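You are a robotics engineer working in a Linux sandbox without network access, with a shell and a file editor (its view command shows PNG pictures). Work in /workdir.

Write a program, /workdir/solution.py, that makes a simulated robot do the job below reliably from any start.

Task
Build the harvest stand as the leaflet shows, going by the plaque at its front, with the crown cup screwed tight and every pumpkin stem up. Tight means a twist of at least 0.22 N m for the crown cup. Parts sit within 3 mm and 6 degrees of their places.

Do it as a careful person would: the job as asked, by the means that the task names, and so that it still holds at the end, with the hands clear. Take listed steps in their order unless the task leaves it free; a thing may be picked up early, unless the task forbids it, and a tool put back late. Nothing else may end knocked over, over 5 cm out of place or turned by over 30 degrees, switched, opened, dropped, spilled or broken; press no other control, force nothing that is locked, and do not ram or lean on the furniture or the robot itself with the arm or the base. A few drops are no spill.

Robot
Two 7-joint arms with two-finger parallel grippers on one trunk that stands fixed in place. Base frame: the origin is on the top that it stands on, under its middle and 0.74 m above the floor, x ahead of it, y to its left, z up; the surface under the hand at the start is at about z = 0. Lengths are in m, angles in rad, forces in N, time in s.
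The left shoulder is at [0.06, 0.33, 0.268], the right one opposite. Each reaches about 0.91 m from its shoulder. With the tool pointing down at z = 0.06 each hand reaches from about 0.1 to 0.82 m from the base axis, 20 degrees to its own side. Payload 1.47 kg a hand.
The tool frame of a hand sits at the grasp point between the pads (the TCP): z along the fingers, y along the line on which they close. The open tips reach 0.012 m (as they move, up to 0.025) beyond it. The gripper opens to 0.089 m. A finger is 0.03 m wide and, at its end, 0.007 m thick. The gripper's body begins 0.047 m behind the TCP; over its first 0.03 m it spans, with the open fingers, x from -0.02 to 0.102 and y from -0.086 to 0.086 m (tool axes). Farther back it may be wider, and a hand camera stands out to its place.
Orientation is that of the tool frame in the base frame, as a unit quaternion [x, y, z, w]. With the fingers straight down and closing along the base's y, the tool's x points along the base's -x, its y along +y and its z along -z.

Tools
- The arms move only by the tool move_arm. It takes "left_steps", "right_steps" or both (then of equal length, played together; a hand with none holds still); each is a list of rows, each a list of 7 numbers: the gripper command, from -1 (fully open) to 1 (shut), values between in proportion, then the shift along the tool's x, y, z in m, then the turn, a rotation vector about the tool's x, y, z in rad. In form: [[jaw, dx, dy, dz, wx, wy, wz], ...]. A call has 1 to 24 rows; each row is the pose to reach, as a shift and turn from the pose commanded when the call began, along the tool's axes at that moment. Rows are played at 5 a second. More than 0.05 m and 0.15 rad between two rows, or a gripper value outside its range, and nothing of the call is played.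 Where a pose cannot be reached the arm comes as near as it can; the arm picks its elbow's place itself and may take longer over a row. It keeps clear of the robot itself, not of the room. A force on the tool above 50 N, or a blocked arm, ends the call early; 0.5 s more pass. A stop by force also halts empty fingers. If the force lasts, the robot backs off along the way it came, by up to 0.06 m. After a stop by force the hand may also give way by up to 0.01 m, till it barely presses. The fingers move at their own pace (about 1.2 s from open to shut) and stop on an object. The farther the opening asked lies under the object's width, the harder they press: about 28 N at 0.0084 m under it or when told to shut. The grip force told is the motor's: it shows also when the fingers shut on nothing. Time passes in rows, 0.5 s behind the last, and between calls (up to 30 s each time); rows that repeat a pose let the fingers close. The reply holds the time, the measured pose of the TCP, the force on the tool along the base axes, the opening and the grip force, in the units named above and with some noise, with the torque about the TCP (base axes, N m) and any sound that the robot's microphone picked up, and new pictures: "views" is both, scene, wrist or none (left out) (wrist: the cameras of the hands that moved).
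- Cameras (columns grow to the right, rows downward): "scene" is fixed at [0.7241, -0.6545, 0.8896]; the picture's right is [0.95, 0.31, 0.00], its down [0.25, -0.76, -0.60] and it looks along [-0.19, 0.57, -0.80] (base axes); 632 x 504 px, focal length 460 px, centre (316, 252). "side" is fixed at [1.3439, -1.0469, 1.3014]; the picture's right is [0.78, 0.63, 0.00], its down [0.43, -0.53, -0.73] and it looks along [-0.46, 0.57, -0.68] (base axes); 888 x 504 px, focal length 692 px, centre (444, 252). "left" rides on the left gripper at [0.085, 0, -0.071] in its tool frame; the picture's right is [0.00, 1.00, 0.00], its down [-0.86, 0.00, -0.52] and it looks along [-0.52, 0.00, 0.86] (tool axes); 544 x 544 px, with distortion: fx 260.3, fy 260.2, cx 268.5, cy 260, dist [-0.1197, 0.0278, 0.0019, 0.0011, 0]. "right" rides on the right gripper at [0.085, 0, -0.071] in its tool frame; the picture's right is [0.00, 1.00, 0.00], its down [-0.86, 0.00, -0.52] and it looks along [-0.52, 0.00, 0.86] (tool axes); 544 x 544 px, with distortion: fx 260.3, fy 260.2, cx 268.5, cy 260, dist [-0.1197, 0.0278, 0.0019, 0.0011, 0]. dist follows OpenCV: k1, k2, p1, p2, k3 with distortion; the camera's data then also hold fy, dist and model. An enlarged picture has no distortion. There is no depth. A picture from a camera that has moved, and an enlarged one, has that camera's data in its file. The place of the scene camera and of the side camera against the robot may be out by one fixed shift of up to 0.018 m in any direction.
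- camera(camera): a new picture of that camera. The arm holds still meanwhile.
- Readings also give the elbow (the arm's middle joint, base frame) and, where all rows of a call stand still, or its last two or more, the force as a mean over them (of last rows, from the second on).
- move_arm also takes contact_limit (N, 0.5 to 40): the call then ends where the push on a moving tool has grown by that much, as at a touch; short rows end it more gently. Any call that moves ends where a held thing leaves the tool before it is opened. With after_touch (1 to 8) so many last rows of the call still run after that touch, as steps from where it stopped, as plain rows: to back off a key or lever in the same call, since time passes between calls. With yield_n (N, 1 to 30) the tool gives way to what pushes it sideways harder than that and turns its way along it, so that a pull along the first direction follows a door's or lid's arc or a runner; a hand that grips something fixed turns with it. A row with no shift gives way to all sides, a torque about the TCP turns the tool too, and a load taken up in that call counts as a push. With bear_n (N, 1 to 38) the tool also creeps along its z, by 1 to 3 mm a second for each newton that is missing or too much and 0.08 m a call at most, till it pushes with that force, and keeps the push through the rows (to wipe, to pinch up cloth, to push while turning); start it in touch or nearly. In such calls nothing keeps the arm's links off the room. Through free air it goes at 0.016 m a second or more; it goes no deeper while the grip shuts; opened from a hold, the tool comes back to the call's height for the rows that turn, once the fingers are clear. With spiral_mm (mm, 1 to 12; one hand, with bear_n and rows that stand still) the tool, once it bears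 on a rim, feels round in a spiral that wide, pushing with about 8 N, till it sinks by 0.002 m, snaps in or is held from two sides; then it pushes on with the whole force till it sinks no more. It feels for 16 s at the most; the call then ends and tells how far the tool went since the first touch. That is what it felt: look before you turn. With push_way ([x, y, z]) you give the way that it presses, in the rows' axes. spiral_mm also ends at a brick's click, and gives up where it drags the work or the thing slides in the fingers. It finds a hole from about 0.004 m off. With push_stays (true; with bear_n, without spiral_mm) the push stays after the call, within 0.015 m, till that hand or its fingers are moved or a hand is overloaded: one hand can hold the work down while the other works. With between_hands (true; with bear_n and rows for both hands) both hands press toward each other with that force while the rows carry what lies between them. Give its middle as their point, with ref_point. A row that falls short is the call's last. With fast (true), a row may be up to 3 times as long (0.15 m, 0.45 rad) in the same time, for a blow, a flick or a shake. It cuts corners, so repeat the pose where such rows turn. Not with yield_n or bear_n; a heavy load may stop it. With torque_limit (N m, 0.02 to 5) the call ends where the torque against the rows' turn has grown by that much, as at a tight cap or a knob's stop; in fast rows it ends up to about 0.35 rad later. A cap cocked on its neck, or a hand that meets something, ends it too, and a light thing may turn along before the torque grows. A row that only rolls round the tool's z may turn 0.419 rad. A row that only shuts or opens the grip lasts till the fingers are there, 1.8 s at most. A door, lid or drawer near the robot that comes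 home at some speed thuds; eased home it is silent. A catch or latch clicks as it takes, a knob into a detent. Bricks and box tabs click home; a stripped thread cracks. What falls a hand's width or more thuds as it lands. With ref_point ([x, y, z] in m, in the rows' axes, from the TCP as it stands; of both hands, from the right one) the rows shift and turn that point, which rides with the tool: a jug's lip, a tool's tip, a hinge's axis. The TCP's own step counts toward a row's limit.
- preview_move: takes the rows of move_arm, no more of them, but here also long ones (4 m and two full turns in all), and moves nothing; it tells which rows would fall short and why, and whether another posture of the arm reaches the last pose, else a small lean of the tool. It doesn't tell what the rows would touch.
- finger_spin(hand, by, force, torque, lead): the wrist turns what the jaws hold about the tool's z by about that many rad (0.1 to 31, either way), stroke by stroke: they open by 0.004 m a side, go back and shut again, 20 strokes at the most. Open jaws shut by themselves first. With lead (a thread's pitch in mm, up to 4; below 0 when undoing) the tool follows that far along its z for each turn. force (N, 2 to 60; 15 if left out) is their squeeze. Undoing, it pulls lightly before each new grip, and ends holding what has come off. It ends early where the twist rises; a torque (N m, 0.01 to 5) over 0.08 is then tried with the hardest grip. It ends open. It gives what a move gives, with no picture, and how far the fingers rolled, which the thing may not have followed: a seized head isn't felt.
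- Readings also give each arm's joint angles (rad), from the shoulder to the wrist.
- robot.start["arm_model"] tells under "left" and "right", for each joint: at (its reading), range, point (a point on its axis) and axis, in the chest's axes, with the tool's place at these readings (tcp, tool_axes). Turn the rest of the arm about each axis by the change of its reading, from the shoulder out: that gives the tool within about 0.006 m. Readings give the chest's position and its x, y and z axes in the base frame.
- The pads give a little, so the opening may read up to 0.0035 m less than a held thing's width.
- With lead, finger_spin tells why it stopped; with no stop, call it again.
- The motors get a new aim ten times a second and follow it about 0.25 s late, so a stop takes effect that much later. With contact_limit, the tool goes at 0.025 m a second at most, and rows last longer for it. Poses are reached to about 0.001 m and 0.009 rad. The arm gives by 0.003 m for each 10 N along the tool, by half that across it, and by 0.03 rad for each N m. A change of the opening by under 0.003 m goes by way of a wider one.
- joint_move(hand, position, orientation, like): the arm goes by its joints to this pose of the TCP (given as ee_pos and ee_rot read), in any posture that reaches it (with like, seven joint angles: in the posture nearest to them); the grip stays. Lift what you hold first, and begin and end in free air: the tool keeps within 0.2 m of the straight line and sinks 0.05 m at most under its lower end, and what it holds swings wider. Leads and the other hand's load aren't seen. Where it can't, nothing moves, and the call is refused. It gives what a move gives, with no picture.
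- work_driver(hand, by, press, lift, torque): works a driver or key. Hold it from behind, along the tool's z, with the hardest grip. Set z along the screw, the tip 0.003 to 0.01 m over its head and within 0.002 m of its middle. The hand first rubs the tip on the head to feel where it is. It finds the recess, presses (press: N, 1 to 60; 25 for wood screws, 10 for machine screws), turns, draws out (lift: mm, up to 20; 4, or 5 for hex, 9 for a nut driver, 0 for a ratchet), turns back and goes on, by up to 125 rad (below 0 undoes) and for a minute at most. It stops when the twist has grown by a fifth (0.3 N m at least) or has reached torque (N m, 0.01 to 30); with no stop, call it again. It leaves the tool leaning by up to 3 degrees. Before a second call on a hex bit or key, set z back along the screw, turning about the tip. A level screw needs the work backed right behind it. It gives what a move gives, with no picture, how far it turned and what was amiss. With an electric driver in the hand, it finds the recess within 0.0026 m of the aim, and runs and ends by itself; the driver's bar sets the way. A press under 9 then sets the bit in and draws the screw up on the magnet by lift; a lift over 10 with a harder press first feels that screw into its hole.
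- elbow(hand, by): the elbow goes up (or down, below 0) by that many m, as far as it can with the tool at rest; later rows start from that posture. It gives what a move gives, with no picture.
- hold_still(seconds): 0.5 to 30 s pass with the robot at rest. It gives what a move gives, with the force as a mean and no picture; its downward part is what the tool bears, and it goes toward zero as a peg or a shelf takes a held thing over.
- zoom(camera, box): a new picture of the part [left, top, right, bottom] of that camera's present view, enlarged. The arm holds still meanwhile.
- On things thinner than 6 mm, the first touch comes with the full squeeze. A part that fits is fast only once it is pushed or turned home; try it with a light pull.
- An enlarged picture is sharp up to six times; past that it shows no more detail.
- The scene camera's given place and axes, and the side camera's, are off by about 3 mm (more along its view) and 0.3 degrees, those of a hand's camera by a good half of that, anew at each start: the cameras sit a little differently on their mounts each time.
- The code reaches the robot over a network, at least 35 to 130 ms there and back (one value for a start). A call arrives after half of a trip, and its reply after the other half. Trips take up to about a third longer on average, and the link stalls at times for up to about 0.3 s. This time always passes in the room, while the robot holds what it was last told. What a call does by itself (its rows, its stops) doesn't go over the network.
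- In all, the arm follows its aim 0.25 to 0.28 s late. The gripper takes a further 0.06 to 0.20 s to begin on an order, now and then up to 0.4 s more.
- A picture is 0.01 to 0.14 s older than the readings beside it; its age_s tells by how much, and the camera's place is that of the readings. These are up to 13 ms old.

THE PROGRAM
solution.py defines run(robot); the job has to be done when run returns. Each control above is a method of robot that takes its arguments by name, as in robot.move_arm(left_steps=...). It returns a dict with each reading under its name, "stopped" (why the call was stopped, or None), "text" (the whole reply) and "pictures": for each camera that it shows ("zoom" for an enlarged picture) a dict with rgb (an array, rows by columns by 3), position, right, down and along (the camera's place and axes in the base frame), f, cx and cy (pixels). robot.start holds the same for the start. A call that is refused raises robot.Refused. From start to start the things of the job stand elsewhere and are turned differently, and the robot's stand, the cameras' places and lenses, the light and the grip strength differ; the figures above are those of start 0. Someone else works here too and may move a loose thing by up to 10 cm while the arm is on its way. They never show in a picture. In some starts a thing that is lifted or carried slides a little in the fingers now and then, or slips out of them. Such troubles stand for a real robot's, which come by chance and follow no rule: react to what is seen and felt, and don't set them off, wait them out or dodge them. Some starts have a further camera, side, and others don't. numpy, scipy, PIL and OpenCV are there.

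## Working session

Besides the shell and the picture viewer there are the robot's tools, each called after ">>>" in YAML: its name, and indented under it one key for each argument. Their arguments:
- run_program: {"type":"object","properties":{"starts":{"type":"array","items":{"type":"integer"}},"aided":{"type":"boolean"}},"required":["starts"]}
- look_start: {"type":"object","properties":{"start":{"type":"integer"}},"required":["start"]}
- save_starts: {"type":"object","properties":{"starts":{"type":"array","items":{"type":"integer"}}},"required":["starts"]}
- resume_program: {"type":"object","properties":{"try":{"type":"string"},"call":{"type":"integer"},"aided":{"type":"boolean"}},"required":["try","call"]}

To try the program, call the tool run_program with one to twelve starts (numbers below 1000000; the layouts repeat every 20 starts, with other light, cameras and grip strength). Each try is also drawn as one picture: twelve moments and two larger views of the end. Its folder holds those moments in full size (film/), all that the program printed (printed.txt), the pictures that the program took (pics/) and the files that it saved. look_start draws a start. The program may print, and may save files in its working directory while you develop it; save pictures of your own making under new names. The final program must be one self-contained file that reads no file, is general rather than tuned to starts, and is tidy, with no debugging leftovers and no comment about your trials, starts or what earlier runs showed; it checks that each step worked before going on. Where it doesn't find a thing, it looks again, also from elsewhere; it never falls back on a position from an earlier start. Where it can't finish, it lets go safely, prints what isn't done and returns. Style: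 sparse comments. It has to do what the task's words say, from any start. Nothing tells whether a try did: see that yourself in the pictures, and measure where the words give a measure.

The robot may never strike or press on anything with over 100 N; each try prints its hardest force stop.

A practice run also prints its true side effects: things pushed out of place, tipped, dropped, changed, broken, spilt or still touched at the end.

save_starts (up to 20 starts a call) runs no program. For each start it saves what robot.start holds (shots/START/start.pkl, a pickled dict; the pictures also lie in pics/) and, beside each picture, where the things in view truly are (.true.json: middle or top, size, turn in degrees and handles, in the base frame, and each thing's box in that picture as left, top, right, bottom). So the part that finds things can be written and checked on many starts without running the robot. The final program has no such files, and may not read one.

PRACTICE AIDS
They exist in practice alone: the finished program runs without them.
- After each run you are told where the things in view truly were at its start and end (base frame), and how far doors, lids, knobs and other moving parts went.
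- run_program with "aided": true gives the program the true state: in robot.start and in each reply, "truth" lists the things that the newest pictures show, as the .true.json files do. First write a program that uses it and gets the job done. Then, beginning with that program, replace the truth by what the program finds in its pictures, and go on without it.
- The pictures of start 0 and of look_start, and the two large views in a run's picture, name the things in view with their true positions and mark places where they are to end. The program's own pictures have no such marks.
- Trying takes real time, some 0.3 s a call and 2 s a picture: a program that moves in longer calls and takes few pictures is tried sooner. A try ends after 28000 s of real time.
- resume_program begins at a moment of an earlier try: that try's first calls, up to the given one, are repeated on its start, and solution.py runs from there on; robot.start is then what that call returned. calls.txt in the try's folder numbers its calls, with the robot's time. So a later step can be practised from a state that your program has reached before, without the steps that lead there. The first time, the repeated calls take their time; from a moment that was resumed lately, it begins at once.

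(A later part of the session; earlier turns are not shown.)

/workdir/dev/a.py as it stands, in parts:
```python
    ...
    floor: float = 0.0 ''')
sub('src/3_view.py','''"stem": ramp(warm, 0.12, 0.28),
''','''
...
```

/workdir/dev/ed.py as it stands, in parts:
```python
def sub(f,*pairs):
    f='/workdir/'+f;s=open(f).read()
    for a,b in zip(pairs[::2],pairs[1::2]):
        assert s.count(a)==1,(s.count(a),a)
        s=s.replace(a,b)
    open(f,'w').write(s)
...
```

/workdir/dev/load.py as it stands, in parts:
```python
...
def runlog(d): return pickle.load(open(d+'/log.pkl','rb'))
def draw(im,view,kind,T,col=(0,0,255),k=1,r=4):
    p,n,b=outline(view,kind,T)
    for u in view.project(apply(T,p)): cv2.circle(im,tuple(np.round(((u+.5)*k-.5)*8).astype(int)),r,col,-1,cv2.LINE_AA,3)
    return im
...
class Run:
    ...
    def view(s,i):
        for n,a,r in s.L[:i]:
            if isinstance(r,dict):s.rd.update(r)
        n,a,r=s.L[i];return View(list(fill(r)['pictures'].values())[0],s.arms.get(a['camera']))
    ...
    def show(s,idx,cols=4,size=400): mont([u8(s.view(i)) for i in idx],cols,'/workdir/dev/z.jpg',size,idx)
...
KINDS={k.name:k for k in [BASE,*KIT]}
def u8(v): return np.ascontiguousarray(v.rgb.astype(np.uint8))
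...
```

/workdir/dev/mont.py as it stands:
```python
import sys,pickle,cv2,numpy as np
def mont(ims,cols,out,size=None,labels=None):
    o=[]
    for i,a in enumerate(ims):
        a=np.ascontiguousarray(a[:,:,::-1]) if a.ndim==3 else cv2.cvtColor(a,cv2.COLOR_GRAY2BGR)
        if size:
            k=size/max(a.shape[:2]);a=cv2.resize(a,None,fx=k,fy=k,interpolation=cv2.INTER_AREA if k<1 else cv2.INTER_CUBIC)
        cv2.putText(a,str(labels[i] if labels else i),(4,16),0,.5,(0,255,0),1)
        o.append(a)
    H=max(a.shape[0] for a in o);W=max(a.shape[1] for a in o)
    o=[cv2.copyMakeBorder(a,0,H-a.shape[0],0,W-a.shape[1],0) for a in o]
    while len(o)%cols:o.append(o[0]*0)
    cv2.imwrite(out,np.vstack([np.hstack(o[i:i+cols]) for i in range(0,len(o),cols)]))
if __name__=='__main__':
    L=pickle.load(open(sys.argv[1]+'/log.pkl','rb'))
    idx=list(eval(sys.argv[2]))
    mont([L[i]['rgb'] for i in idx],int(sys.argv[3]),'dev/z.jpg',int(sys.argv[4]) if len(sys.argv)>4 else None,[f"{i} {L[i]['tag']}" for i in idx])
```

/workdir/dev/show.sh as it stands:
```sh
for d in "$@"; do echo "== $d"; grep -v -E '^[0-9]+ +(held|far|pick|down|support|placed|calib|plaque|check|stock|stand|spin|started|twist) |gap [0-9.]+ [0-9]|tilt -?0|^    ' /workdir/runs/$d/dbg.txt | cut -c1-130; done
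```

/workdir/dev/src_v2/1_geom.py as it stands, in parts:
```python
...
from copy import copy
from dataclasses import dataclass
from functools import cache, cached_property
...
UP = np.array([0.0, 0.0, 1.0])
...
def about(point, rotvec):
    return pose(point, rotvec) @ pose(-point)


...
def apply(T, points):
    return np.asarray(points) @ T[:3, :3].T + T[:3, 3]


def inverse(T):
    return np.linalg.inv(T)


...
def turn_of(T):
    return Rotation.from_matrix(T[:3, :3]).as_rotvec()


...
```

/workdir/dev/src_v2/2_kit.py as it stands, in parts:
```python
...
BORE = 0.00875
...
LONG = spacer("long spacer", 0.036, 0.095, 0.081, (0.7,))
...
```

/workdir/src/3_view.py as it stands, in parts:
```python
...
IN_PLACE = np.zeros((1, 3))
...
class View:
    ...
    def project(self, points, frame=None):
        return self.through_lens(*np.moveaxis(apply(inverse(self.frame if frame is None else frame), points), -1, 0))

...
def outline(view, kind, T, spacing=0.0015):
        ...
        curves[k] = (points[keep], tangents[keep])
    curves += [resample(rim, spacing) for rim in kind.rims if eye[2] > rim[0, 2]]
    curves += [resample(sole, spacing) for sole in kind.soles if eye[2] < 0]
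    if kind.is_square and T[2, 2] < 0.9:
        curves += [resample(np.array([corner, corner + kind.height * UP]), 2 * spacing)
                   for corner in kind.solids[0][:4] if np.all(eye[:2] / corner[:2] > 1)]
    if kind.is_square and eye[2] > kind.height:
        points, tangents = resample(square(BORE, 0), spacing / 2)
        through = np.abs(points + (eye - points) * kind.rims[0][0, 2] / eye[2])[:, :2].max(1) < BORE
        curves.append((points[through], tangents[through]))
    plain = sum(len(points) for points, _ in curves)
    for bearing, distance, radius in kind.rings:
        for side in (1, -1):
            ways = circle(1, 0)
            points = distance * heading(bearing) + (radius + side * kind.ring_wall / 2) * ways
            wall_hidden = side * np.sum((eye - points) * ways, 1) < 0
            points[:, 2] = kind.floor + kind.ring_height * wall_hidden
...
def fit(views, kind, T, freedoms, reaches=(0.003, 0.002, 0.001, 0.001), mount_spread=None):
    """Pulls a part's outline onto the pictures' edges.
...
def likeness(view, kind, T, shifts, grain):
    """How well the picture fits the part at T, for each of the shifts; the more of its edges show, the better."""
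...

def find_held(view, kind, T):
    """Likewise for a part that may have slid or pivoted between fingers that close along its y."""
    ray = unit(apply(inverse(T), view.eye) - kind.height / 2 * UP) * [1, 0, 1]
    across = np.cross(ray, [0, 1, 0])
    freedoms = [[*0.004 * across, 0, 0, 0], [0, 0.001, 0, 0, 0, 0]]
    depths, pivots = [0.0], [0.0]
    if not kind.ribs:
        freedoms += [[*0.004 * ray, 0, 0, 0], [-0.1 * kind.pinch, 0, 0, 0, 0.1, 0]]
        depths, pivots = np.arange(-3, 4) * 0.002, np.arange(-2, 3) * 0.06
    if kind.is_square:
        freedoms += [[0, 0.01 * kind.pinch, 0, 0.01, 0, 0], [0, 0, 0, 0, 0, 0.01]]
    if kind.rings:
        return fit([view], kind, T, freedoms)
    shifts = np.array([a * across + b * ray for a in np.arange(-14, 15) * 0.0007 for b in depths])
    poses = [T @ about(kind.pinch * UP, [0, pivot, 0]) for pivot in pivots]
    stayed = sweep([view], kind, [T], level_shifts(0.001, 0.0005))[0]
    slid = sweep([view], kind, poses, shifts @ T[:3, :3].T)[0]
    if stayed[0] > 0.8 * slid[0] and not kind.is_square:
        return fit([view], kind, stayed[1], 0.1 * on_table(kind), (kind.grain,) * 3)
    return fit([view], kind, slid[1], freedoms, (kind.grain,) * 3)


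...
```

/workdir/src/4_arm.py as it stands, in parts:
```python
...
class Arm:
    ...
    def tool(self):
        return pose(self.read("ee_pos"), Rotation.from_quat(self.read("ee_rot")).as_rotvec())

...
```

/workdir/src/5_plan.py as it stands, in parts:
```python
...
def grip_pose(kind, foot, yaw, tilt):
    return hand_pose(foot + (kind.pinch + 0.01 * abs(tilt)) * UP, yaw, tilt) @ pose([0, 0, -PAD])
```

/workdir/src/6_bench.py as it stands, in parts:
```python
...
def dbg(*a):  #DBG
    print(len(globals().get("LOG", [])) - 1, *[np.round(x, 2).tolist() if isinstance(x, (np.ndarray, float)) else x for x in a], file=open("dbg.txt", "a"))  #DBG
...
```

>>> run_program:
  starts: [1,8,9,10,11]
  aided: true

```text
start 1: the program ran to its end; ended at 909 s after 441 calls; force stops 0; side effects: none; picture: runs/027_start1/film.png
truly, at the start (base frame, m): stand base middle [0.458, -0.035, 0.103], turned 136.0 degrees; thumb pot middle [0.827, -0.27, 0.031], turned 134.0 degrees; thyme plug middle [0.763, -0.332, 0.049], turned 134.0 degrees; baby pumpkin middle [0.691, -0.402, 0.029], turned 134.0 degrees; thumb pot middle [0.761, -0.202, 0.031], turned 134.0 degrees; thyme plug middle [0.697, -0.264, 0.049], turned 134.0 degrees; baby pumpkin middle [0.625, -0.333, 0.029], turned 174.0 degrees; thumb pot middle [0.696, -0.133, 0.031], turned 134.0 degrees; thyme plug middle [0.631, -0.195, 0.049], turned 134.0 degrees; baby pumpkin middle [0.559, -0.265, 0.029], turned -146.0 degrees; long spacer middle [0.06, 0.152, 0.056], turned 135.0 degrees; short spacer middle [0.11, 0.202, 0.033], turned 135.0 degrees; round deck middle [0.199, 0.093, 0.02], turned 135.0 degrees; candle cup middle [0.343, 0.117, 0.019], turned 135.0 degrees; beeswax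 candle middle [0.238, 0.221, 0.031], turned 135.0 degrees; candle cup middle [0.29, 0.17, 0.019], turned 135.0 degrees
truly, at the end (base frame, m): stand base middle [0.458, -0.035, 0.103], turned 136.0 degrees; thumb pot middle [0.54, -0.056, 0.047], turned -170.0 degrees; thyme plug middle [0.539, -0.056, 0.07], turned -130.0 degrees; baby pumpkin middle [0.482, -0.116, 0.045], turned -179.0 degrees; thumb pot middle [0.399, -0.096, 0.047], turned -10.0 degrees; thyme plug middle [0.398, -0.096, 0.07], turned -108.0 degrees; baby pumpkin middle [0.375, -0.014, 0.045], turned -9.0 degrees; thumb pot middle [0.433, 0.047, 0.047], turned 110.0 degrees; thyme plug middle [0.434, 0.047, 0.07], turned -168.0 degrees; baby pumpkin middle [0.517, 0.026, 0.045], turned 178.0 degrees; long spacer middle [0.452, -0.029, 0.229], turned -44.0 degrees; short spacer middle [0.11, 0.202, 0.033], turned 135.0 degrees; round deck middle [0.199, 0.093, 0.02], turned 135.0 degrees; candle cup middle [0.343, 0.117, 0.019], turned 135.0 degrees; beeswax candle middle [0.238, 0.221, 0.031], turned 135.0 degrees; candle cup middle [0.29, 0.17, 0.019], turned 135.0 degrees
Stopping, as a long spacer is nowhere to be seen. Not in place: long spacer, round deck, candle cup, candle cup, candle, candle, orange pumpkin, orange pumpkin, short spacer, crown cup, orange pumpkin.
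real 1928 cpu 856

start 8: the program ran to its end; ended at 1127 s after 573 calls; force stops 0; side effects: none; picture: runs/027_start8/film.png
truly, at the start (base frame, m): stand base middle [0.457, -0.042, 0.103], turned 91.0 degrees; thumb pot middle [0.598, -0.457, 0.031], turned 94.0 degrees; thyme plug middle [0.509, -0.463, 0.049], turned 94.0 degrees; baby pumpkin middle [0.409, -0.47, 0.029], turned 94.0 degrees; thumb pot middle [0.592, -0.362, 0.031], turned 94.0 degrees; thyme plug middle [0.503, -0.368, 0.049], turned 94.0 degrees; baby pumpkin middle [0.402, -0.375, 0.029], turned 134.0 degrees; thumb pot middle [0.585, -0.268, 0.031], turned 94.0 degrees; thyme plug middle [0.496, -0.273, 0.049], turned 94.0 degrees; baby pumpkin middle [0.396, -0.28, 0.029], turned 174.0 degrees; long spacer middle [0.347, 0.383, 0.056], turned 91.0 degrees; short spacer middle [0.417, 0.384, 0.033], turned 91.0 degrees; round deck middle [0.405, 0.244, 0.02], turned 91.0 degrees; candle cup middle [0.524, 0.16, 0.019], turned 91.0 degrees; beeswax candle middle [0.523, 0.308, 0.031], turned 91.0 degrees; candle cup middle [0.523, 0.235, 0.019], turned 91.0 degrees
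truly, at the end (base frame, m): stand base middle [0.457, -0.042, 0.103], turned 91.0 degrees; thumb pot middle [0.501, -0.115, 0.047], turned 85.0 degrees; thyme plug middle [0.502, -0.113, 0.07], turned 95.0 degrees; baby pumpkin middle [0.414, -0.115, 0.045], turned 66.0 degrees; thumb pot middle [0.372, -0.043, 0.047], turned 155.0 degrees; thyme plug middle [0.373, -0.043, 0.07], turned 166.0 degrees; baby pumpkin middle [0.412, 0.031, 0.045], turned -54.0 degrees; thumb pot middle [0.498, 0.032, 0.047], turned 86.0 degrees; thyme plug middle [0.499, 0.032, 0.07], turned 64.0 degrees; baby pumpkin middle [0.542, -0.041, 0.045], turned 156.0 degrees; long spacer middle [0.457, -0.041, 0.072], turned -180.0 degrees; short spacer middle [0.417, 0.384, 0.033], turned 91.0 degrees; round deck middle [0.428, 0.22, 0.02], turned 65.0 degrees; candle cup middle [0.524, 0.16, 0.019], turned 91.0 degrees; beeswax candle middle [0.523, 0.308, 0.031], turned 91.0 degrees; candle cup middle [0.585, -0.266, 0.019], turned -141.0 degrees
Stopping, as the round deck could not be set in its place. Not in place: round deck, candle cup, candle cup, candle, candle, orange pumpkin, orange pumpkin, short spacer, crown cup, orange pumpkin.
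real 1667 cpu 395

start 9: the program ran to its end; ended at 1337 s after 748 calls; force stops 0; side effects: none; picture: runs/027_start9/film.png
truly, at the start (base frame, m): stand base middle [0.479, -0.046, 0.103], turned 92.0 degrees; thumb pot middle [0.594, -0.433, 0.031], turned 92.0 degrees; thyme plug middle [0.505, -0.436, 0.049], turned 92.0 degrees; baby pumpkin middle [0.405, -0.441, 0.029], turned 92.0 degrees; thumb pot middle [0.59, -0.338, 0.031], turned 92.0 degrees; thyme plug middle [0.501, -0.341, 0.049], turned 92.0 degrees; baby pumpkin middle [0.401, -0.346, 0.029], turned 132.0 degrees; thumb pot middle [0.586, -0.243, 0.031], turned 92.0 degrees; thyme plug middle [0.497, -0.246, 0.049], turned 92.0 degrees; baby pumpkin middle [0.397, -0.25, 0.029], turned 172.0 degrees; long spacer middle [0.35, 0.365, 0.056], turned 90.0 degrees; short spacer middle [0.42, 0.365, 0.033], turned 90.0 degrees; round deck middle [0.407, 0.225, 0.02], turned 90.0 degrees; candle cup middle [0.525, 0.14, 0.019], turned 90.0 degrees; beeswax candle middle [0.525, 0.288, 0.031], turned 90.0 degrees; candle cup middle [0.525, 0.215, 0.019], turned 90.0 degrees
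truly, at the end (base frame, m): stand base middle [0.478, -0.046, 0.103], turned 92.0 degrees; thumb pot middle [0.523, -0.118, 0.047], turned 85.0 degrees; thyme plug middle [0.524, -0.116, 0.07], turned 86.0 degrees; baby pumpkin middle [0.439, -0.12, 0.045], turned -5.0 degrees; thumb pot middle [0.392, -0.05, 0.047], turned 154.0 degrees; thyme plug middle [0.393, -0.049, 0.07], turned 175.0 degrees; baby pumpkin middle [0.434, 0.025, 0.045], turned -125.0 degrees; thumb pot middle [0.517, 0.028, 0.047], turned 86.0 degrees; thyme plug middle [0.518, 0.028, 0.07], turned 72.0 degrees; baby pumpkin middle [0.562, -0.043, 0.045], turned 104.0 degrees; long spacer middle [0.478, -0.046, 0.071], turned -179.0 degrees; short spacer middle [0.478, -0.046, 0.168], turned 92.0 degrees; round deck middle [0.478, -0.047, 0.131], turned 2.0 degrees; candle cup middle [0.476, 0.008, 0.138], turned 72.0 degrees; beeswax candle middle [0.475, 0.007, 0.154], turned 71.0 degrees; candle cup middle [0.48, -0.101, 0.138], turned 54.0 degrees
real 2260 cpu 329

start 10: the program ran to its end; ended at 1532 s after 853 calls; force stops 0; side effects: none; picture: runs/027_start10/film.png
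truly, at the start (base frame, m): stand base middle [0.45, -0.046, 0.103], turned 92.0 degrees; thumb pot middle [0.593, -0.43, 0.031], turned 91.0 degrees; thyme plug middle [0.504, -0.432, 0.049], turned 91.0 degrees; baby pumpkin middle [0.403, -0.435, 0.029], turned 91.0 degrees; thumb pot middle [0.591, -0.336, 0.031], turned 91.0 degrees; thyme plug middle [0.502, -0.337, 0.049], turned 91.0 degrees; baby pumpkin middle [0.401, -0.339, 0.029], turned 131.0 degrees; thumb pot middle [0.589, -0.241, 0.031], turned 91.0 degrees; thyme plug middle [0.5, -0.242, 0.049], turned 91.0 degrees; baby pumpkin middle [0.399, -0.244, 0.029], turned 171.0 degrees; long spacer middle [0.35, 0.365, 0.056], turned 90.0 degrees; short spacer middle [0.42, 0.365, 0.033], turned 90.0 degrees; round deck middle [0.407, 0.225, 0.02], turned 90.0 degrees; candle cup middle [0.525, 0.14, 0.019], turned 90.0 degrees; beeswax candle middle [0.525, 0.288, 0.031], turned 90.0 degrees; candle cup middle [0.525, 0.215, 0.019], turned 90.0 degrees
truly, at the end (base frame, m): stand base middle [0.45, -0.046, 0.103], turned 92.0 degrees; thumb pot middle [0.494, -0.119, 0.047], turned 83.0 degrees; thyme plug middle [0.495, -0.117, 0.07], turned 85.0 degrees; baby pumpkin middle [0.409, -0.121, 0.045], turned -7.0 degrees; thumb pot middle [0.364, -0.05, 0.047], turned 133.0 degrees; thyme plug middle [0.364, -0.047, 0.07], turned 163.0 degrees; baby pumpkin middle [0.405, 0.025, 0.045], turned -138.0 degrees; thumb pot middle [0.489, 0.029, 0.047], turned 83.0 degrees; thyme plug middle [0.49, 0.028, 0.07], turned 73.0 degrees; baby pumpkin middle [0.533, -0.045, 0.045], turned 143.0 degrees; long spacer middle [0.45, -0.046, 0.071], turned 91.0 degrees; short spacer middle [0.45, -0.046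, 0.168], turned 92.0 degrees; round deck middle [0.449, -0.046, 0.131], turned 2.0 degrees; candle cup middle [0.447, 0.008, 0.138], turned -19.0 degrees; beeswax candle middle [0.447, 0.008, 0.154], turned 72.0 degrees; candle cup middle [0.45, -0.101, 0.138], turned 55.0 degrees
real 2480 cpu 323

start 11: the program ran to its end; ended at 1457 s after 818 calls; force stops 0; side effects: none; picture: runs/027_start11/film.png
truly, at the start (base frame, m): stand base middle [0.506, -0.048, 0.103], turned 89.0 degrees; thumb pot middle [0.587, -0.462, 0.031], turned 90.0 degrees; thyme plug middle [0.498, -0.461, 0.049], turned 90.0 degrees; baby pumpkin middle [0.397, -0.461, 0.029], turned 90.0 degrees; thumb pot middle [0.588, -0.367, 0.031], turned 90.0 degrees; thyme plug middle [0.498, -0.366, 0.049], turned 90.0 degrees; baby pumpkin middle [0.398, -0.366, 0.029], turned 130.0 degrees; thumb pot middle [0.588, -0.272, 0.031], turned 90.0 degrees; thyme plug middle [0.499, -0.271, 0.049], turned 90.0 degrees; baby pumpkin middle [0.398, -0.27, 0.029], turned 170.0 degrees; long spacer middle [0.35, 0.365, 0.056], turned 90.0 degrees; short spacer middle [0.42, 0.365, 0.033], turned 90.0 degrees; round deck middle [0.407, 0.225, 0.02], turned 90.0 degrees; candle cup middle [0.525, 0.14, 0.019], turned 90.0 degrees; beeswax candle middle [0.525, 0.288, 0.031], turned 90.0 degrees; candle cup middle [0.525, 0.215, 0.019], turned 90.0 degrees
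truly, at the end (base frame, m): stand base middle [0.506, -0.048, 0.103], turned 89.0 degrees; thumb pot middle [0.546, -0.123, 0.047], turned 79.0 degrees; thyme plug middle [0.547, -0.122, 0.07], turned 85.0 degrees; baby pumpkin middle [0.463, -0.119, 0.045], turned -14.0 degrees; thumb pot middle [0.421, -0.047, 0.047], turned 158.0 degrees; thyme plug middle [0.422, -0.047, 0.07], turned 172.0 degrees; baby pumpkin middle [0.465, 0.026, 0.045], turned -142.0 degrees; thumb pot middle [0.55, 0.023, 0.047], turned 78.0 degrees; thyme plug middle [0.551, 0.022, 0.07], turned 61.0 degrees; baby pumpkin middle [0.59, -0.05, 0.045], turned -101.0 degrees; long spacer middle [0.506, -0.048, 0.071], turned -3.0 degrees; short spacer middle [0.506, -0.049, 0.168], turned 88.0 degrees; round deck middle [0.506, -0.049, 0.131], turned 178.0 degrees; candle cup middle [0.509, 0.006, 0.138], turned 68.0 degrees; beeswax candle middle [0.509, 0.006, 0.154], turned 48.0 degrees; candle cup middle [0.505, -0.103, 0.138], turned 58.0 degrees
real 2293 cpu 253
```

```bash
cd /workdir && sh dev/show.sh 027_start8 | grep -v -E 'glimpse|righting cost' | cut -c1-120; sh dev/show.sh 027_start9 027_start10 027_start11 | grep -E '==|DROP|TROUBLE|RIGHT|examined' | grep -v 'hand is empty' | cut -c1-90;  sh dev/show.sh 027_start1 | head -12
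```

```text
== 027_start8
67 missing []
146 TROUBLE the thyme plug is not where it was
162    examined thyme plug [495.43, -274.04, 19.9] 2.86 0.53
325    spiral [1.66, 1.67, 92.73] None
327    spiral [0.96, 1.37, 0.43] None
351 TROUBLE the round deck is not where it was
387    examined round deck [407.11, 273.3, 18.56] 0.22 0.84
395 TROUBLE the left hand was stopped: stopped in row 5 (left hand): the force on the tool changed by as much as was ask
431    examined round deck [407.04, 273.12, 19.04] 0.1 0.94
440 DROP round deck 2
443 TROUBLE the left hand is empty
473    examined round deck [419.59, 245.27, 19.35] 0.08 0.95
480    examined candle cup [567.88, 252.89, 30.0] 87.14 0.76
480 RIGHT candle cup right [550.16, 252.01, 55.89] [2.87, 46.79] -34.38 44.6
487    at [-0.16, 0.89, -1.89] [-0.9, 0.1, 0.6]
489    gap 43.9 [-1.0, 0.7, 0.1]
496    set down [584.58, -267.27, 8.0] [60.0, -34.38] [1.4, 1.08, -0.54] [0.1, -0.3, -0.7]
508    examined candle cup [584.93, -266.22, 19.46] 2.45 1.03
527 DROP round deck 2
530 TROUBLE the left hand is empty
560    examined round deck [427.2, 222.3, 19.59] 0.08 0.95
570 TROUBLE the left hand is empty
== 027_start9
176 DROP low thyme plug
307 DROP low long spacer
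333 TROUBLE the left hand was stopped: stopped in row 5 (left hand): the force on the tool
364    examined round deck [406.96, 224.59, 18.8] 0.21 0.92
373 DROP round deck 2
406    examined round deck [421.7, 202.54, 19.51] 0.18 0.93
416 DROP round deck 2
449    examined round deck [429.54, 183.68, 30.46] 7.77 0.93
564 DROP low candle
733 DROP low orange pumpkin
== 027_start10
363 DROP round deck 1
398    examined round deck [424.33, 198.78, 19.46] 0.14 0.93
410 DROP round deck 1
445    examined round deck [440.16, 173.37, 31.72] 8.48 0.88
464 DROP low round deck
487    examined round deck [449.72, -46.77, 130.97] 0.09 0.9
487 RIGHT round deck right [449.95, -46.56, 153.47] [4.25, 0.01] 0.0 28.0
505    examined round deck [590.19, -336.86, 23.85] 3.87 0.92
630 DROP low candle
677 TROUBLE the orange pumpkin is not where it was
693    examined orange pumpkin [547.73, 218.94, 23.35] 2.45 0.72
758 DROP low crown cup
781    examined crown cup [450.08, -46.9, 215.0] 0.0 0.66
== 027_start11
279    examined white pumpkin [397.87, -461.02, 26.9] 3.76 0.54
326 TROUBLE the left hand was stopped: stopped in row 2 (left hand): the force on the tool
352    examined long spacer [400.38, -267.75, 54.26] 0.0 0.81
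390 DROP low long spacer
421 DROP round deck 5
456    examined round deck [487.61, 147.88, 38.21] 13.57 0.79
456 RIGHT round deck left [486.45, 147.68, 64.21] [1.61, -9.35] -22.92 28.0
486    examined round deck [399.14, -270.17, 23.9] 3.35 0.88
504 DROP round deck 4
525    examined round deck [430.41, -243.85, 24.77] 3.93 0.85
660 DROP low orange pumpkin
== 027_start1
67 missing []
311 DROP low long spacer
313 TROUBLE the hand is empty
327    glimpse long spacer [623.81, 107.0, 40.0] 0.44
327    glimpse long spacer [291.81, 31.5, 18.0] 0.38
327    glimpse long spacer [306.31, 85.5, 22.0] 0.38
334    glimpse long spacer [642.29, 87.24, 41.0] 0.48
334    glimpse long spacer [292.79, 31.24, 22.0] 0.4
334    glimpse long spacer [306.29, 85.24, 22.0] 0.38
345    glimpse long spacer [707.42, -93.23, 38.0] 0.45
345    glimpse long spacer [412.92, 181.77, 34.0] 0.44
```

```bash
cd /workdir && awk '$1>=387 && $1<=395 || $1>=560' runs/027_start8/dbg.txt | grep -v -E 'stock|glimpse|check' | cut -c1-130; awk '$1>=325 && $1<=333' runs/027_start9/dbg.txt | grep -v -E 'stock|glimpse|check' | cut -c1-130; awk '$1>=312 && $1<=326' runs/027_start11/dbg.txt | grep -v -E 'stock|glimpse|check' | cut -c1-130; cd dev; python3 - <<'E'
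from load import *
for d,r in (('027_start8',range(394,397)),('027_start8',range(567,572)),('027_start9',range(332,335)),('027_start11',range(325,328))):
    L=runlog('/workdir/runs/'+d)
    for i in r:
        n,a,x=L[i];print(d,i,n,np.array(x['left_ee_pos'])*1000,x['left_ft_force'],x['left_finger_gap'],x['left_finger_force'],(x['stopped'] or '')[:40])
E
grep -h -A4 'round deck.*tilt' ../runs/02[3-7]*/dbg.txt | grep gap | cut -c5-100
```

```text
387    examined round deck [407.11, 273.3, 18.56] 0.22 0.84
387 round deck left tilt 0.5 [-88.5, 0.82]
392   far 0.79
394   pick [407.47, 273.1, 6.56] 0.78
395 TROUBLE the left hand was stopped: stopped in row 5 (left hand): the force on the tool changed by as much as was asked; the co
560    examined round deck [427.2, 222.3, 19.59] 0.08 0.95
560 round deck left tilt 0.5 [63.54, 0.82]
563   far 0.89
565   pick [427.53, 223.03, 7.59] 0.91
567    gap 28.1 27.7 [0.66, -0.29, -0.64] [0.4, 0.1, 0.1]
569    held [0.34, 0.55, 0.4] [0.01, 0.11, -0.02] 0.89 28.1
570 TROUBLE the left hand is empty
330   far 0.96
332   pick [407.36, 224.41, 8.0] 0.96
333 TROUBLE the left hand was stopped: stopped in row 5 (left hand): the force on the tool changed by as much as was asked; the co
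312   far 1.0
314   pick [349.64, 364.39, 8.0] 0.98
316    gap 35.8 23.0 [-0.64, -1.03, -0.3] [0.3, 0.1, 0.4]
318    held [5.66, -0.4, 0.99] [-0.07, -3.1, -0.64] 0.93 35.8
323    support [0.1, -0.28] -0.15 0.94 100
324    held [-0.01, 0.09, -0.87] [-0.19, -0.06, 0.3] 0.94 35.8
326 TROUBLE the left hand was stopped: stopped in row 2 (left hand): the force on the tool changed by as much as was asked; the co
   gap 28.0 22.9 [0.32, 0.02, 0.55] [0.5, -1.1, 0.0]
   gap 28.1 28.1 [0.45, 0.53, -0.4] [0.5, 0.2, -0.2]
   gap 27.9 26.2 [-0.33, 0.41, -1.06] [-0.8, -0.4, 0.1]
   gap 27.9 20.2 [-0.15, 1.23, 0.07] [0.3, -1.7, 1.0]
   gap 27.9 27.4 [-0.19, -0.73, -0.19] [-0.3, 0.6, 0.6]
   gap 28.1 28.1 [-0.82, 1.32, -0.3] [0.9, 0.9, 0.3]
   gap 28.0 20.6 [1.27, -1.07, -1.55] [-0.4, 0.2, 0.7]
   gap 28.2 27.6 [-0.5, 1.07, 0.33] [0.0, 1.6, 0.9]
   gap 28.1 26.9 [0.21, -0.63, 0.49] [-0.4, -0.2, -0.3]
   gap 28.1 27.9 [-1.4, -0.97, -0.16] [-0.6, -0.2, 1.2]
   gap 27.8 22.3 [-0.7, -0.17, -1.26] [-1.2, 1.0, 2.7]
   gap 28.2 28.5 [0.38, 0.47, 0.92] [0.8, -0.2, 1.9]
   gap 28.1 27.9 [-0.76, -0.12, 0.53] [-0.2, 0.2, 0.2]
   gap 27.6 28.3 [0.47, -0.35, -1.87] [-0.9, 0.8, 2.4]
   gap 27.8 28.3 [-1.59, 0.47, 0.08] [-0.9, -0.3, 0.7]
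   gap 28.4 24.1 [-0.48, 0.39, 0.23] [0.9, -0.2, -0.6]
   gap 27.9 23.9 [-0.3, -1.37, -0.52] [-1.0, -0.1, 2.3]
   gap 28.1 24.0 [0.71, 0.19, -2.13] [0.6, 0.2, 0.1]
   gap 28.1 23.5 [0.59, 0.6, -0.4] [2.7, -0.8, 0.2]
   gap 27.9 23.4 [-0.25, -0.16, -0.1] [-0.3, -0.6, 0.6]
   gap 28.2 23.2 [0.34, -1.11, 0.33] [-0.5, -0.4, 1.1]
   gap 28.0 22.9 [1.81, 1.28, -1.66] [-0.9, -0.6, 1.2]
   gap 28.0 28.4 [-0.49, 0.69, -0.18] [-0.8, 0.3, 3.2]
   gap 28.1 28.2 [-0.19, 0.19, -2.05] [-1.7, -0.9, 3.2]
   gap 28.1 27.7 [0.66, -0.29, -0.64] [0.4, 0.1, 0.1]
   gap 27.7 24.9 [1.45, 0.06, -2.57] [1.2, 0.7, 0.0]
   gap 27.8 25.1 [-2.19, -0.91, -0.78] [1.4, -0.3, 1.5]
   gap 28.1 25.6 [-1.0, 0.23, -0.43] [0.4, -0.2, 2.2]Traceback (most recent call last):
  File "<stdin>", line 5, in <module>
KeyError: 'left_ee_pos'
```

```bash
cd /workdir/dev; python3 - <<'E'
from load import *
for d,r in (('027_start8',range(393,397)),('027_start9',range(331,335)),('027_start11',range(322,328))):
    L=runlog('/workdir/runs/'+d)
    for i in r:
        n,a,x=L[i]
        if 'left_ee_pos' in x:print(d,i,n,np.array(x['left_ee_pos'])*1000,x['left_ft_force'],x['left_finger_gap'],(x['stopped'] or '')[90:300], np.round(np.array(a['left_steps'])[:,1:4]*1000,1).tolist() if x['stopped'] else '')
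R=Run('027_start11');R.show([314,318,323,324],4,320)
E
```

```text
027_start8 393 move_arm [408.2 278.9  74. ] [0.0, 0.8, -0.5] 0.0505  
027_start8 395 move_arm [407.4 279.4  48.3] [-1.4, 1.4, 0.7] 0.0505 ommanded pose now lies on the row's line, as far along as the tool got [[-0.3, 0.7, -0.1], [-8.8, 0.7, 15.2], [-13.1, 0.6, 23.1], [-14.5, 0.6, 25.7], [-14.5, 0.6, 25.7]]
027_start8 396 hold_still [407.5 279.2  48.3] [0.4, 1.8, 1.3] 0.05  
027_start9 331 move_arm [407.  230.9  76.3] [-0.3, 0.0, 0.8] 0.0503  
027_start9 333 move_arm [410.1 231.2  48.2] [-1.4, 0.9, 1.9] 0.0503 ommanded pose now lies on the row's line, as far along as the tool got [[0.1, -0.7, 1.0], [-8.3, -0.6, 16.4], [-12.7, -0.6, 24.2], [-14.1, -0.6, 26.9], [-14.1, -0.6, 26.9]]
027_start9 334 hold_still [410.2 231.2  48.2] [-0.7, 0.0, 1.9] 0.0503  
027_start11 322 joint_move [453.  -47.3 337.6] [0.2, 0.3, -0.4] 0.0358  
027_start11 325 move_arm [497.  -48.1 308.7] [-0.2, 0.2, -1.1] 0.0358  
027_start11 326 move_arm [497.9 -47.7 302.8] [0.6, 0.2, 1.1] 0.0358 ommanded pose now lies on the row's line, as far along as the tool got [[-7.7, 0.3, 11.8], [-9.3, 0.4, 14.4], [-9.3, 0.4, 14.4]]
027_start11 327 hold_still [497.9 -47.9 303. ] [2.5, -0.1, 2.9] 0.0358  
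```

View /workdir/dev/z.jpg

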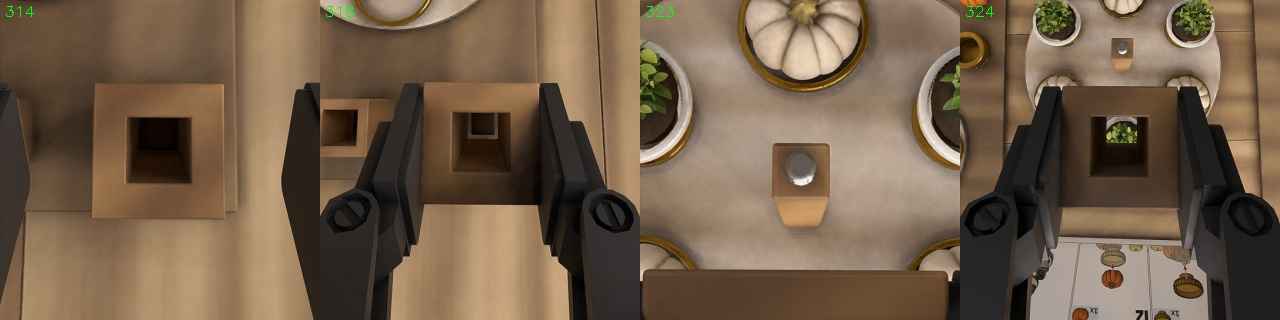

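```bash
cd /workdir/dev; grep -h -A12 'long spacer.*tilt' ../runs/02[3-7]*/dbg.txt | grep -E 'held|down' | awk '{printf "%s %s %s| ", $2,$3,($2=="held"? $7:$5)} /down/{print ""}' | tr -d '[],' | head -40; python3 - <<'E'
from load import *
ims=[]
for d,i in (('027_start11',318),('027_start11',324),('026_start31',300),('026_start28',320)):
    v=Run(d).view(i);T0=v.tool@inverse(grip_pose(LONG,0*UP,0.,.7));T,m=find_held(v,LONG,T0);c=inverse(T0)@T;print(c[:3,3]*1000,np.degrees(turn_of(c)),m)
    im=cv2.resize(u8(v),None,fx=2,fy=2);draw(im,v,LONG,T,k=2,r=6);c=(v.project(apply(T,[0,0,.095]))*2).astype(int);ims.append(im[c[1]-120:c[1]+120,c[0]-120:c[0]+120])
mont(ims,4,'/workdir/dev/z.jpg',320,list(range(4)))
E
```

```text
held 6.23 -3.51| held -6.69 3.96| held -0.05 -0.05| down -0.17 0.31| 
held 0.55 -0.15| held -0.28 0.16| held -0.08 0.04| down -0.86 23.81| 
held -0.35 -0.37| held -0.36 0.13| held -0.12 0.07| down -0.48 0.14| 
held -0.38 0.01| held 4.78 -2.87| held 0.02 -0.03| down -0.01 168.51| 
spiral 3.09 134.41| down 3.09 134.11| 
down 0.29 -0.79| 
held -0.31 -0.38| held 5.51 -3.41| held 0.09 -0.06| down -0.43 168.33| 
spiral 3.27 142.83| down 3.07 141.93| 
down 0.77 1.03| 
held -0.68 0.09| held -0.12 -0.23| held -0.35 0.24| held -0.11 0.02| down -0.41 -1.25| 
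held 4.02 -2.66| held -4.8 2.83| held 4.99 -3.11| down -0.23 168.29| 
down 0.37 0.19| 
held -0.54 -0.14| held -0.37 0.18| held -0.07 0.02| down 0.26 0.11| 
held -0.03 -0.04| held -0.06 0.07| held -0.06 0.03| down 0.21 0.28| 
held -0.52 -0.13| held -0.16 0.16| held 0.33 -0.2| down 0.65 54.88| 
spiral -0.15 0.38| held 3.4 -2.13| held -3.34 2.05| held -0.1 0.04| down 0.33 0.01| 
held 4.86 -2.95| held -0.02 -0.03| held -0.02 -0.01| down -0.59 167.68| 
down 0.41 0.18| 
held -0.73 0.07| held 0.02 0.03| held 0.0 0.01| down 0.67 0.49| 
held -0.7 -0.03| held 4.32 -2.8| held -0.07 0.22| down -0.23 168.34| 
down 0.57 0.34| 
held 3.68 -2.21| held -3.73 2.3| held 4.98 -3.04| down -0.82 168.89| 
down 0.28 1.09| 
held 3.46 -1.98| held -3.79 2.26| held 4.93 -2.99| held 4.28 -2.95| held 0.19 -0.08| held -0.22 0.15| down -0.3 168.92| 
down -1.2 0.92| 
held 5.66 -3.1| held -0.01 -0.06| set down -270.16| 
held 2.33 -2.19| held 0.54 -0.17| held 0.04 -0.01| held 5.18 -3.24| held -0.19 0.03| held 0.03 -0.04| down -0.14 168.63| 
down 0.96 5.83| 
held -0.32 -0.19| held -0.36 0.2| held 0.02 -0.05| [ 6.05 -0.4   1.15] [-0.07 -3.1  -0.64] 0.9302753806114197
[ 6.08 -0.29  0.29] [-0.26 -3.15 -0.3 ] 0.9401496052742004
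[ 3.72  0.86 -0.84] [ 0.52 -2.87  0.3 ] 0.8970588445663452
[-0.56 -0.32 -0.99] [-0.41 -0.08 -0.21] 0.9524518251419067
```

View /workdir/dev/z.jpg

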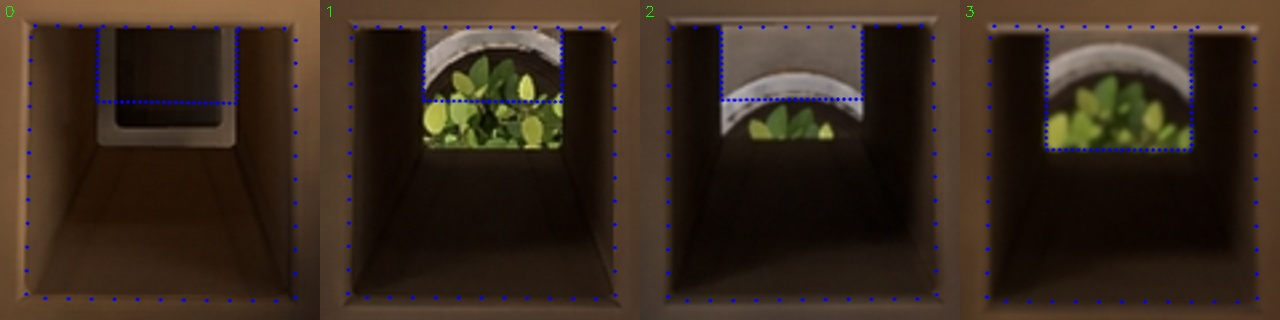

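```bash
cd /workdir && cat > /tmp/e.py <<'E'
import sys;sys.path.insert(0,'/workdir/dev')
from ed import *
sub('src/1_geom.py','import dataclass','import dataclass, replace')
sub('src/3_view.py','''def find_held(''','''def lean_by_bore(view, kind, T):
    """Pivots a spacer about its top until the far end of its bore lies where the picture shows it."""
    bore = replace(kind, solids=(), rims=kind.rims[1:])
    poses = [T @ about(kind.height * UP, [0, pivot, 0]) for pivot in np.arange(-0.13, 0.13, 0.002)]
    return max(poses, key=lambda P: likeness(view, bore, P, IN_PLACE, 0.0004)[0])


def find_held(''','''    return fit([view], kind, slid[1], freedoms, (kind.grain,) * 3)
''','''    T, match = fit([view], kind, slid[1], freedoms, (kind.grain,) * 3)
    if kind.is_square and abs(ray[0]) < 2 * BORE / kind.height:
        return fit([view], kind, lean_by_bore(view, kind, T), freedoms, (kind.grain / 2,) * 3)
    return T, match
''')
E
python3 /tmp/e.py; cd dev; cat > hs.py <<'E'
from load import *
import re
kind=KINDS[sys.argv[1]]
for f in sorted(glob.glob('/workdir/runs/'+sys.argv[2]+'/dbg.txt')):
    d=f.split('/')[3];R=None;cur=None;out=[]
    for l in open(f):
        m=re.match(r'\d+ ([a-z ]+) (left|right) tilt (\S+)',l)
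        if m: cur=(m[1],float(m[3]));out+=['t%s'%m[3]]*(m[1]==kind.name)
        if ' held ' in l and cur[0]==kind.name and 'spiral' not in l:
            R=R or Run(d);i=int(l.split()[0]);v=R.view(i);T0=v.tool@inverse(grip_pose(kind,0*UP,0.,cur[1]));T,m=find_held(v,kind,T0);c=inverse(T0)@T
            out.append('%d:%.1f,%.1f,%.1f/%.1f'%(i,*c[:3,3]*1000,np.degrees(turn_of(c)[1])))
    if out:print(d[1:3]+d[9:],*out)
E
python3 hs.py 'long spacer' '02[3-7]*' > /tmp/a.txt & python3 hs.py 'short spacer' '02[3-7]*' > /tmp/b.txt; wait; cut -c1-170 /tmp/a.txt /tmp/b.txt
```

```text
2316 t0.7 337:-0.5,1.0,1.1/0.3 343:-0.8,1.0,1.0/0.4 346:-0.9,-0.9,1.1/0.4
2317 t0.7 333:1.2,0.5,-0.4/-0.2 341:0.9,0.5,-0.2/0.0 344:0.9,0.6,-0.0/0.1
2318 t0.7 305:0.3,0.5,1.5/-0.4 311:-0.1,0.5,1.3/-0.2 314:-0.2,0.4,1.5/-0.1
245 t0.7 448:-0.7,-0.0,-0.6/0.0 454:-4.4,0.0,-0.1/2.3 457:-1.0,-0.0,0.1/0.2
2517 t0.7 903:1.8,-0.3,-0.7/-0.4 911:-0.6,-0.3,-0.7/1.1 914:1.6,-0.3,-0.4/-0.3
252 t0.7 297:0.3,0.5,0.2/0.1 t0.7 425:-4.6,-0.5,1.1/2.9 430:0.0,-0.5,0.7/0.1 433:-0.1,-0.5,0.3/0.1
253 t0.7 436:1.3,0.6,0.5/-0.0 442:0.9,0.5,-0.7/0.2 445:-2.5,0.5,0.1/2.2
256 t0.7 564:-0.9,0.1,0.9/-0.1 570:-1.3,0.1,0.5/0.1 573:-1.3,0.1,1.0/0.1
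257 t0.7 577:-0.5,0.1,0.9/-0.0 582:-4.4,0.1,1.0/2.4 585:-0.6,0.1,1.2/0.1
2621 t0.7 343:-0.5,0.3,-0.4/-0.1 351:-0.7,0.2,0.4/0.0 354:-4.5,0.3,0.1/2.4
2628 t0.7 314:-0.3,-0.3,-0.5/-0.3 320:-0.6,-0.3,-1.0/-0.1 323:-0.7,-0.4,-1.2/-0.0
2629 t0.7 341:0.6,0.7,1.4/-0.0 347:0.2,0.7,0.7/0.2 350:0.2,0.7,1.0/0.2
2630 t0.7 321:-6.4,0.1,0.8/3.3 326:-1.1,0.2,1.6/0.1 329:-1.1,0.2,1.7/0.1
2631 t0.7 294:-0.6,0.9,-0.9/-0.0 300:-0.9,0.9,-1.7/-0.1 303:-4.6,0.7,-0.6/2.5
2637 t0.7 301:-0.4,0.6,-0.5/-0.0 309:-0.6,0.6,0.1/0.1 312:-0.6,0.5,-0.0/0.1
271 t0.7 294:-0.1,0.3,1.2/0.1 302:-0.4,0.4,1.4/0.3 305:-0.5,0.3,1.3/0.4
2710 t0.7 320:-0.3,0.4,0.9/-0.1 325:-0.2,0.5,1.5/-0.1 328:-0.2,0.5,1.3/-0.1
2711 t0.7 318:0.7,-0.3,0.4/0.2 324:0.3,-0.3,-0.4/0.4 t0.7 376:-5.5,1.0,1.3/2.9 381:-0.3,0.9,2.7/-0.2 384:-0.3,1.0,2.8/-0.2
278 t0.7 312:0.6,-0.0,0.9/-0.0 318:-2.4,0.0,0.8/1.7 321:0.5,0.0,1.1/-0.0
279 t0.7 295:-1.0,0.1,-0.0/-0.2 301:-3.5,0.1,-1.2/1.3 304:-1.4,0.1,-1.0/0.0
2316 t0.0 569:-0.9,-0.6,-0.9/0.0 574:-1.0,-0.6,-1.3/-0.2 577:-0.9,-0.6,-1.3/-0.3
2317 t0.7 571:0.1,-0.4,0.9/-0.1
2318 t0.0 502:0.3,-0.1,-1.1/0.4 507:0.2,-0.1,-1.1/0.3 510:0.2,-0.1,-1.2/0.3
245 t0.0 664:-1.2,-0.0,-1.1/-0.5
2517 t0.7 1216:1.5,-0.2,0.6/-0.4 t0.0 1284:0.3,0.2,0.3/0.2 1289:0.3,0.1,0.2/0.1 1292:0.3,0.2,0.3/0.1
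252 t0.25 802:0.0,0.1,-0.5/0.3 t0.5 844:-0.0,-0.2,-0.6/-0.2 850:-0.3,-0.2,-1.9/-0.5 853:-0.2,-0.1,-0.8/-0.5
253 t0.0 764:-0.1,0.1,-2.1/-0.0 769:-0.1,0.0,-2.0/0.0 772:0.0,0.0,-2.0/-0.0
256 t0.0 924:-0.4,0.2,0.1/-0.2 929:-0.4,0.2,0.1/-0.3 932:-0.4,0.2,0.1/-0.2
2621 t0.7 580:1.2,-0.4,0.6/-0.4 590:-1.0,-0.4,-1.1/1.5 593:0.8,-0.4,-0.3/-0.5
2628 t0.0 528:0.7,-0.0,-1.6/-0.6 533:1.4,0.0,-1.8/-1.5 536:0.5,0.0,-1.9/-0.8
2629 t0.0 541:-2.2,-0.0,-2.6/0.2 546:-2.1,-0.1,-2.2/0.4 549:-2.1,-0.0,-2.1/0.4
2630 t0.0 524:-0.4,0.2,-0.3/-0.6 529:-0.4,0.2,-0.1/-0.5 532:-0.3,0.2,-0.1/-0.5
2637 t0.7 565:1.4,-0.2,0.6/-0.3 575:0.9,-0.2,-0.2/-0.3 578:0.9,-0.2,-0.5/-0.4
2710 t0.0 724:-0.5,0.0,-0.7/-0.9 729:-0.4,0.0,-0.4/-0.8 732:-0.4,0.0,-0.4/-0.8
2711 t0.0 732:0.3,-0.0,-1.0/0.0 737:0.3,0.0,-1.4/-0.2 740:0.4,-0.0,-1.5/-0.4
279 t0.0 643:0.2,0.2,-0.9/0.4 648:0.1,0.1,-0.9/0.4 651:0.2,0.2,-0.9/0.4
```

```bash
cd /workdir && sed -i 's/\[:, :2\].max(1) < BORE$/[:, :2].max(1) < BORE - 0.001/' src/3_view.py && cd dev; python3 hs.py 'long spacer' '02[3-7]*' > /tmp/a.txt & python3 hs.py 'short spacer' '02[3-7]*' > /tmp/b.txt; wait; for f in a b; do tr ' ' '\n' < /tmp/$f.txt | grep / | sed 's/.*\///' | sort -n | tr '\n' ' '; echo; done
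```

```text
-0.4 -0.4 -0.4 -0.3 -0.3 -0.2 -0.2 -0.2 -0.2 -0.2 -0.2 -0.2 -0.2 -0.1 -0.1 -0.1 -0.1 -0.1 -0.1 -0.1 -0.1 -0.1 -0.0 -0.0 -0.0 -0.0 -0.0 -0.0 -0.0 -0.0 0.0 0.0 0.0 0.0 0.0 0.0 0.1 0.1 0.1 0.1 0.1 0.1 0.1 0.1 0.1 0.1 0.1 0.1 0.2 0.2 0.2 0.2 0.2 0.2 0.2 0.3 0.3 0.3 0.4 0.4 0.4 0.4 1.2 
-1.5 -0.9 -0.8 -0.8 -0.8 -0.6 -0.6 -0.5 -0.5 -0.5 -0.5 -0.5 -0.4 -0.4 -0.4 -0.4 -0.4 -0.3 -0.3 -0.3 -0.3 -0.3 -0.2 -0.2 -0.2 -0.2 -0.2 -0.1 -0.0 -0.0 0.0 0.0 0.0 0.1 0.1 0.2 0.2 0.3 0.3 0.3 0.4 0.4 0.4 0.4 0.4 0.4 
```

```bash
cd /workdir && python3 - <<'E'
import glob,re,numpy as np
n=0
for f in sorted(glob.glob('runs/02[3-7]*/dbg.txt')):
    seq=[]
    def flush():
        if cur and cur[0]!='long spacer' and any(max(abs(s[1]),abs(s[2]))>2.5 or abs(s[3])>3 for s in seq): print(f[6:8]+f[14:-8],cur,seq)
    cur=None
    for l in open(f):
        m=re.match(r'\d+ ([a-z ]+) (left|right) tilt (\S+)',l)
        if m: flush();cur=(m[1],float(m[3]));seq=[];n+=1
        m=re.match(r'(\d+) +held (\[.*?\]) (\[.*?\]) (\S+)',l)
        if m: a,b=eval(m[2]),eval(m[3]);seq.append((int(m[1]),round(a[0],1),round(a[2],1),round(b[1],1),float(m[4])))
    flush()
print(n)
E
```

```text
231 ('thumb pot', 0.48) [(100, 0.5, -0.0, -0.0, 0.92), (106, 1.5, -6.2, -2.8, 0.91), (108, -0.4, 0.0, 0.0, 0.88)]
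2517 ('candle', 0.48) [(1103, -0.7, -5.9, 0.3, 0.91), (1110, -0.2, -0.0, 0.0, 0.94), (1112, -0.0, 0.0, -0.0, 0.89)]
253 ('thyme plug', 0.0) [(219, 1.1, 6.5, -0.1, 0.88), (225, -0.1, 0.0, 0.0, 0.83), (227, 0.1, 0.0, -0.0, 0.86)]
256 ('candle cup', 0.0) [(718, -0.0, -0.0, 0.0, 0.95), (724, -1.2, -4.8, 0.3, 0.96), (726, -0.0, 0.0, 0.0, 0.92)]
278 ('thyme plug', 0.0) [(170, 1.5, 8.1, 1.2, 0.84), (176, -0.1, -0.0, 0.0, 0.85), (178, 0.1, -0.0, -0.0, 0.87)]
495
```

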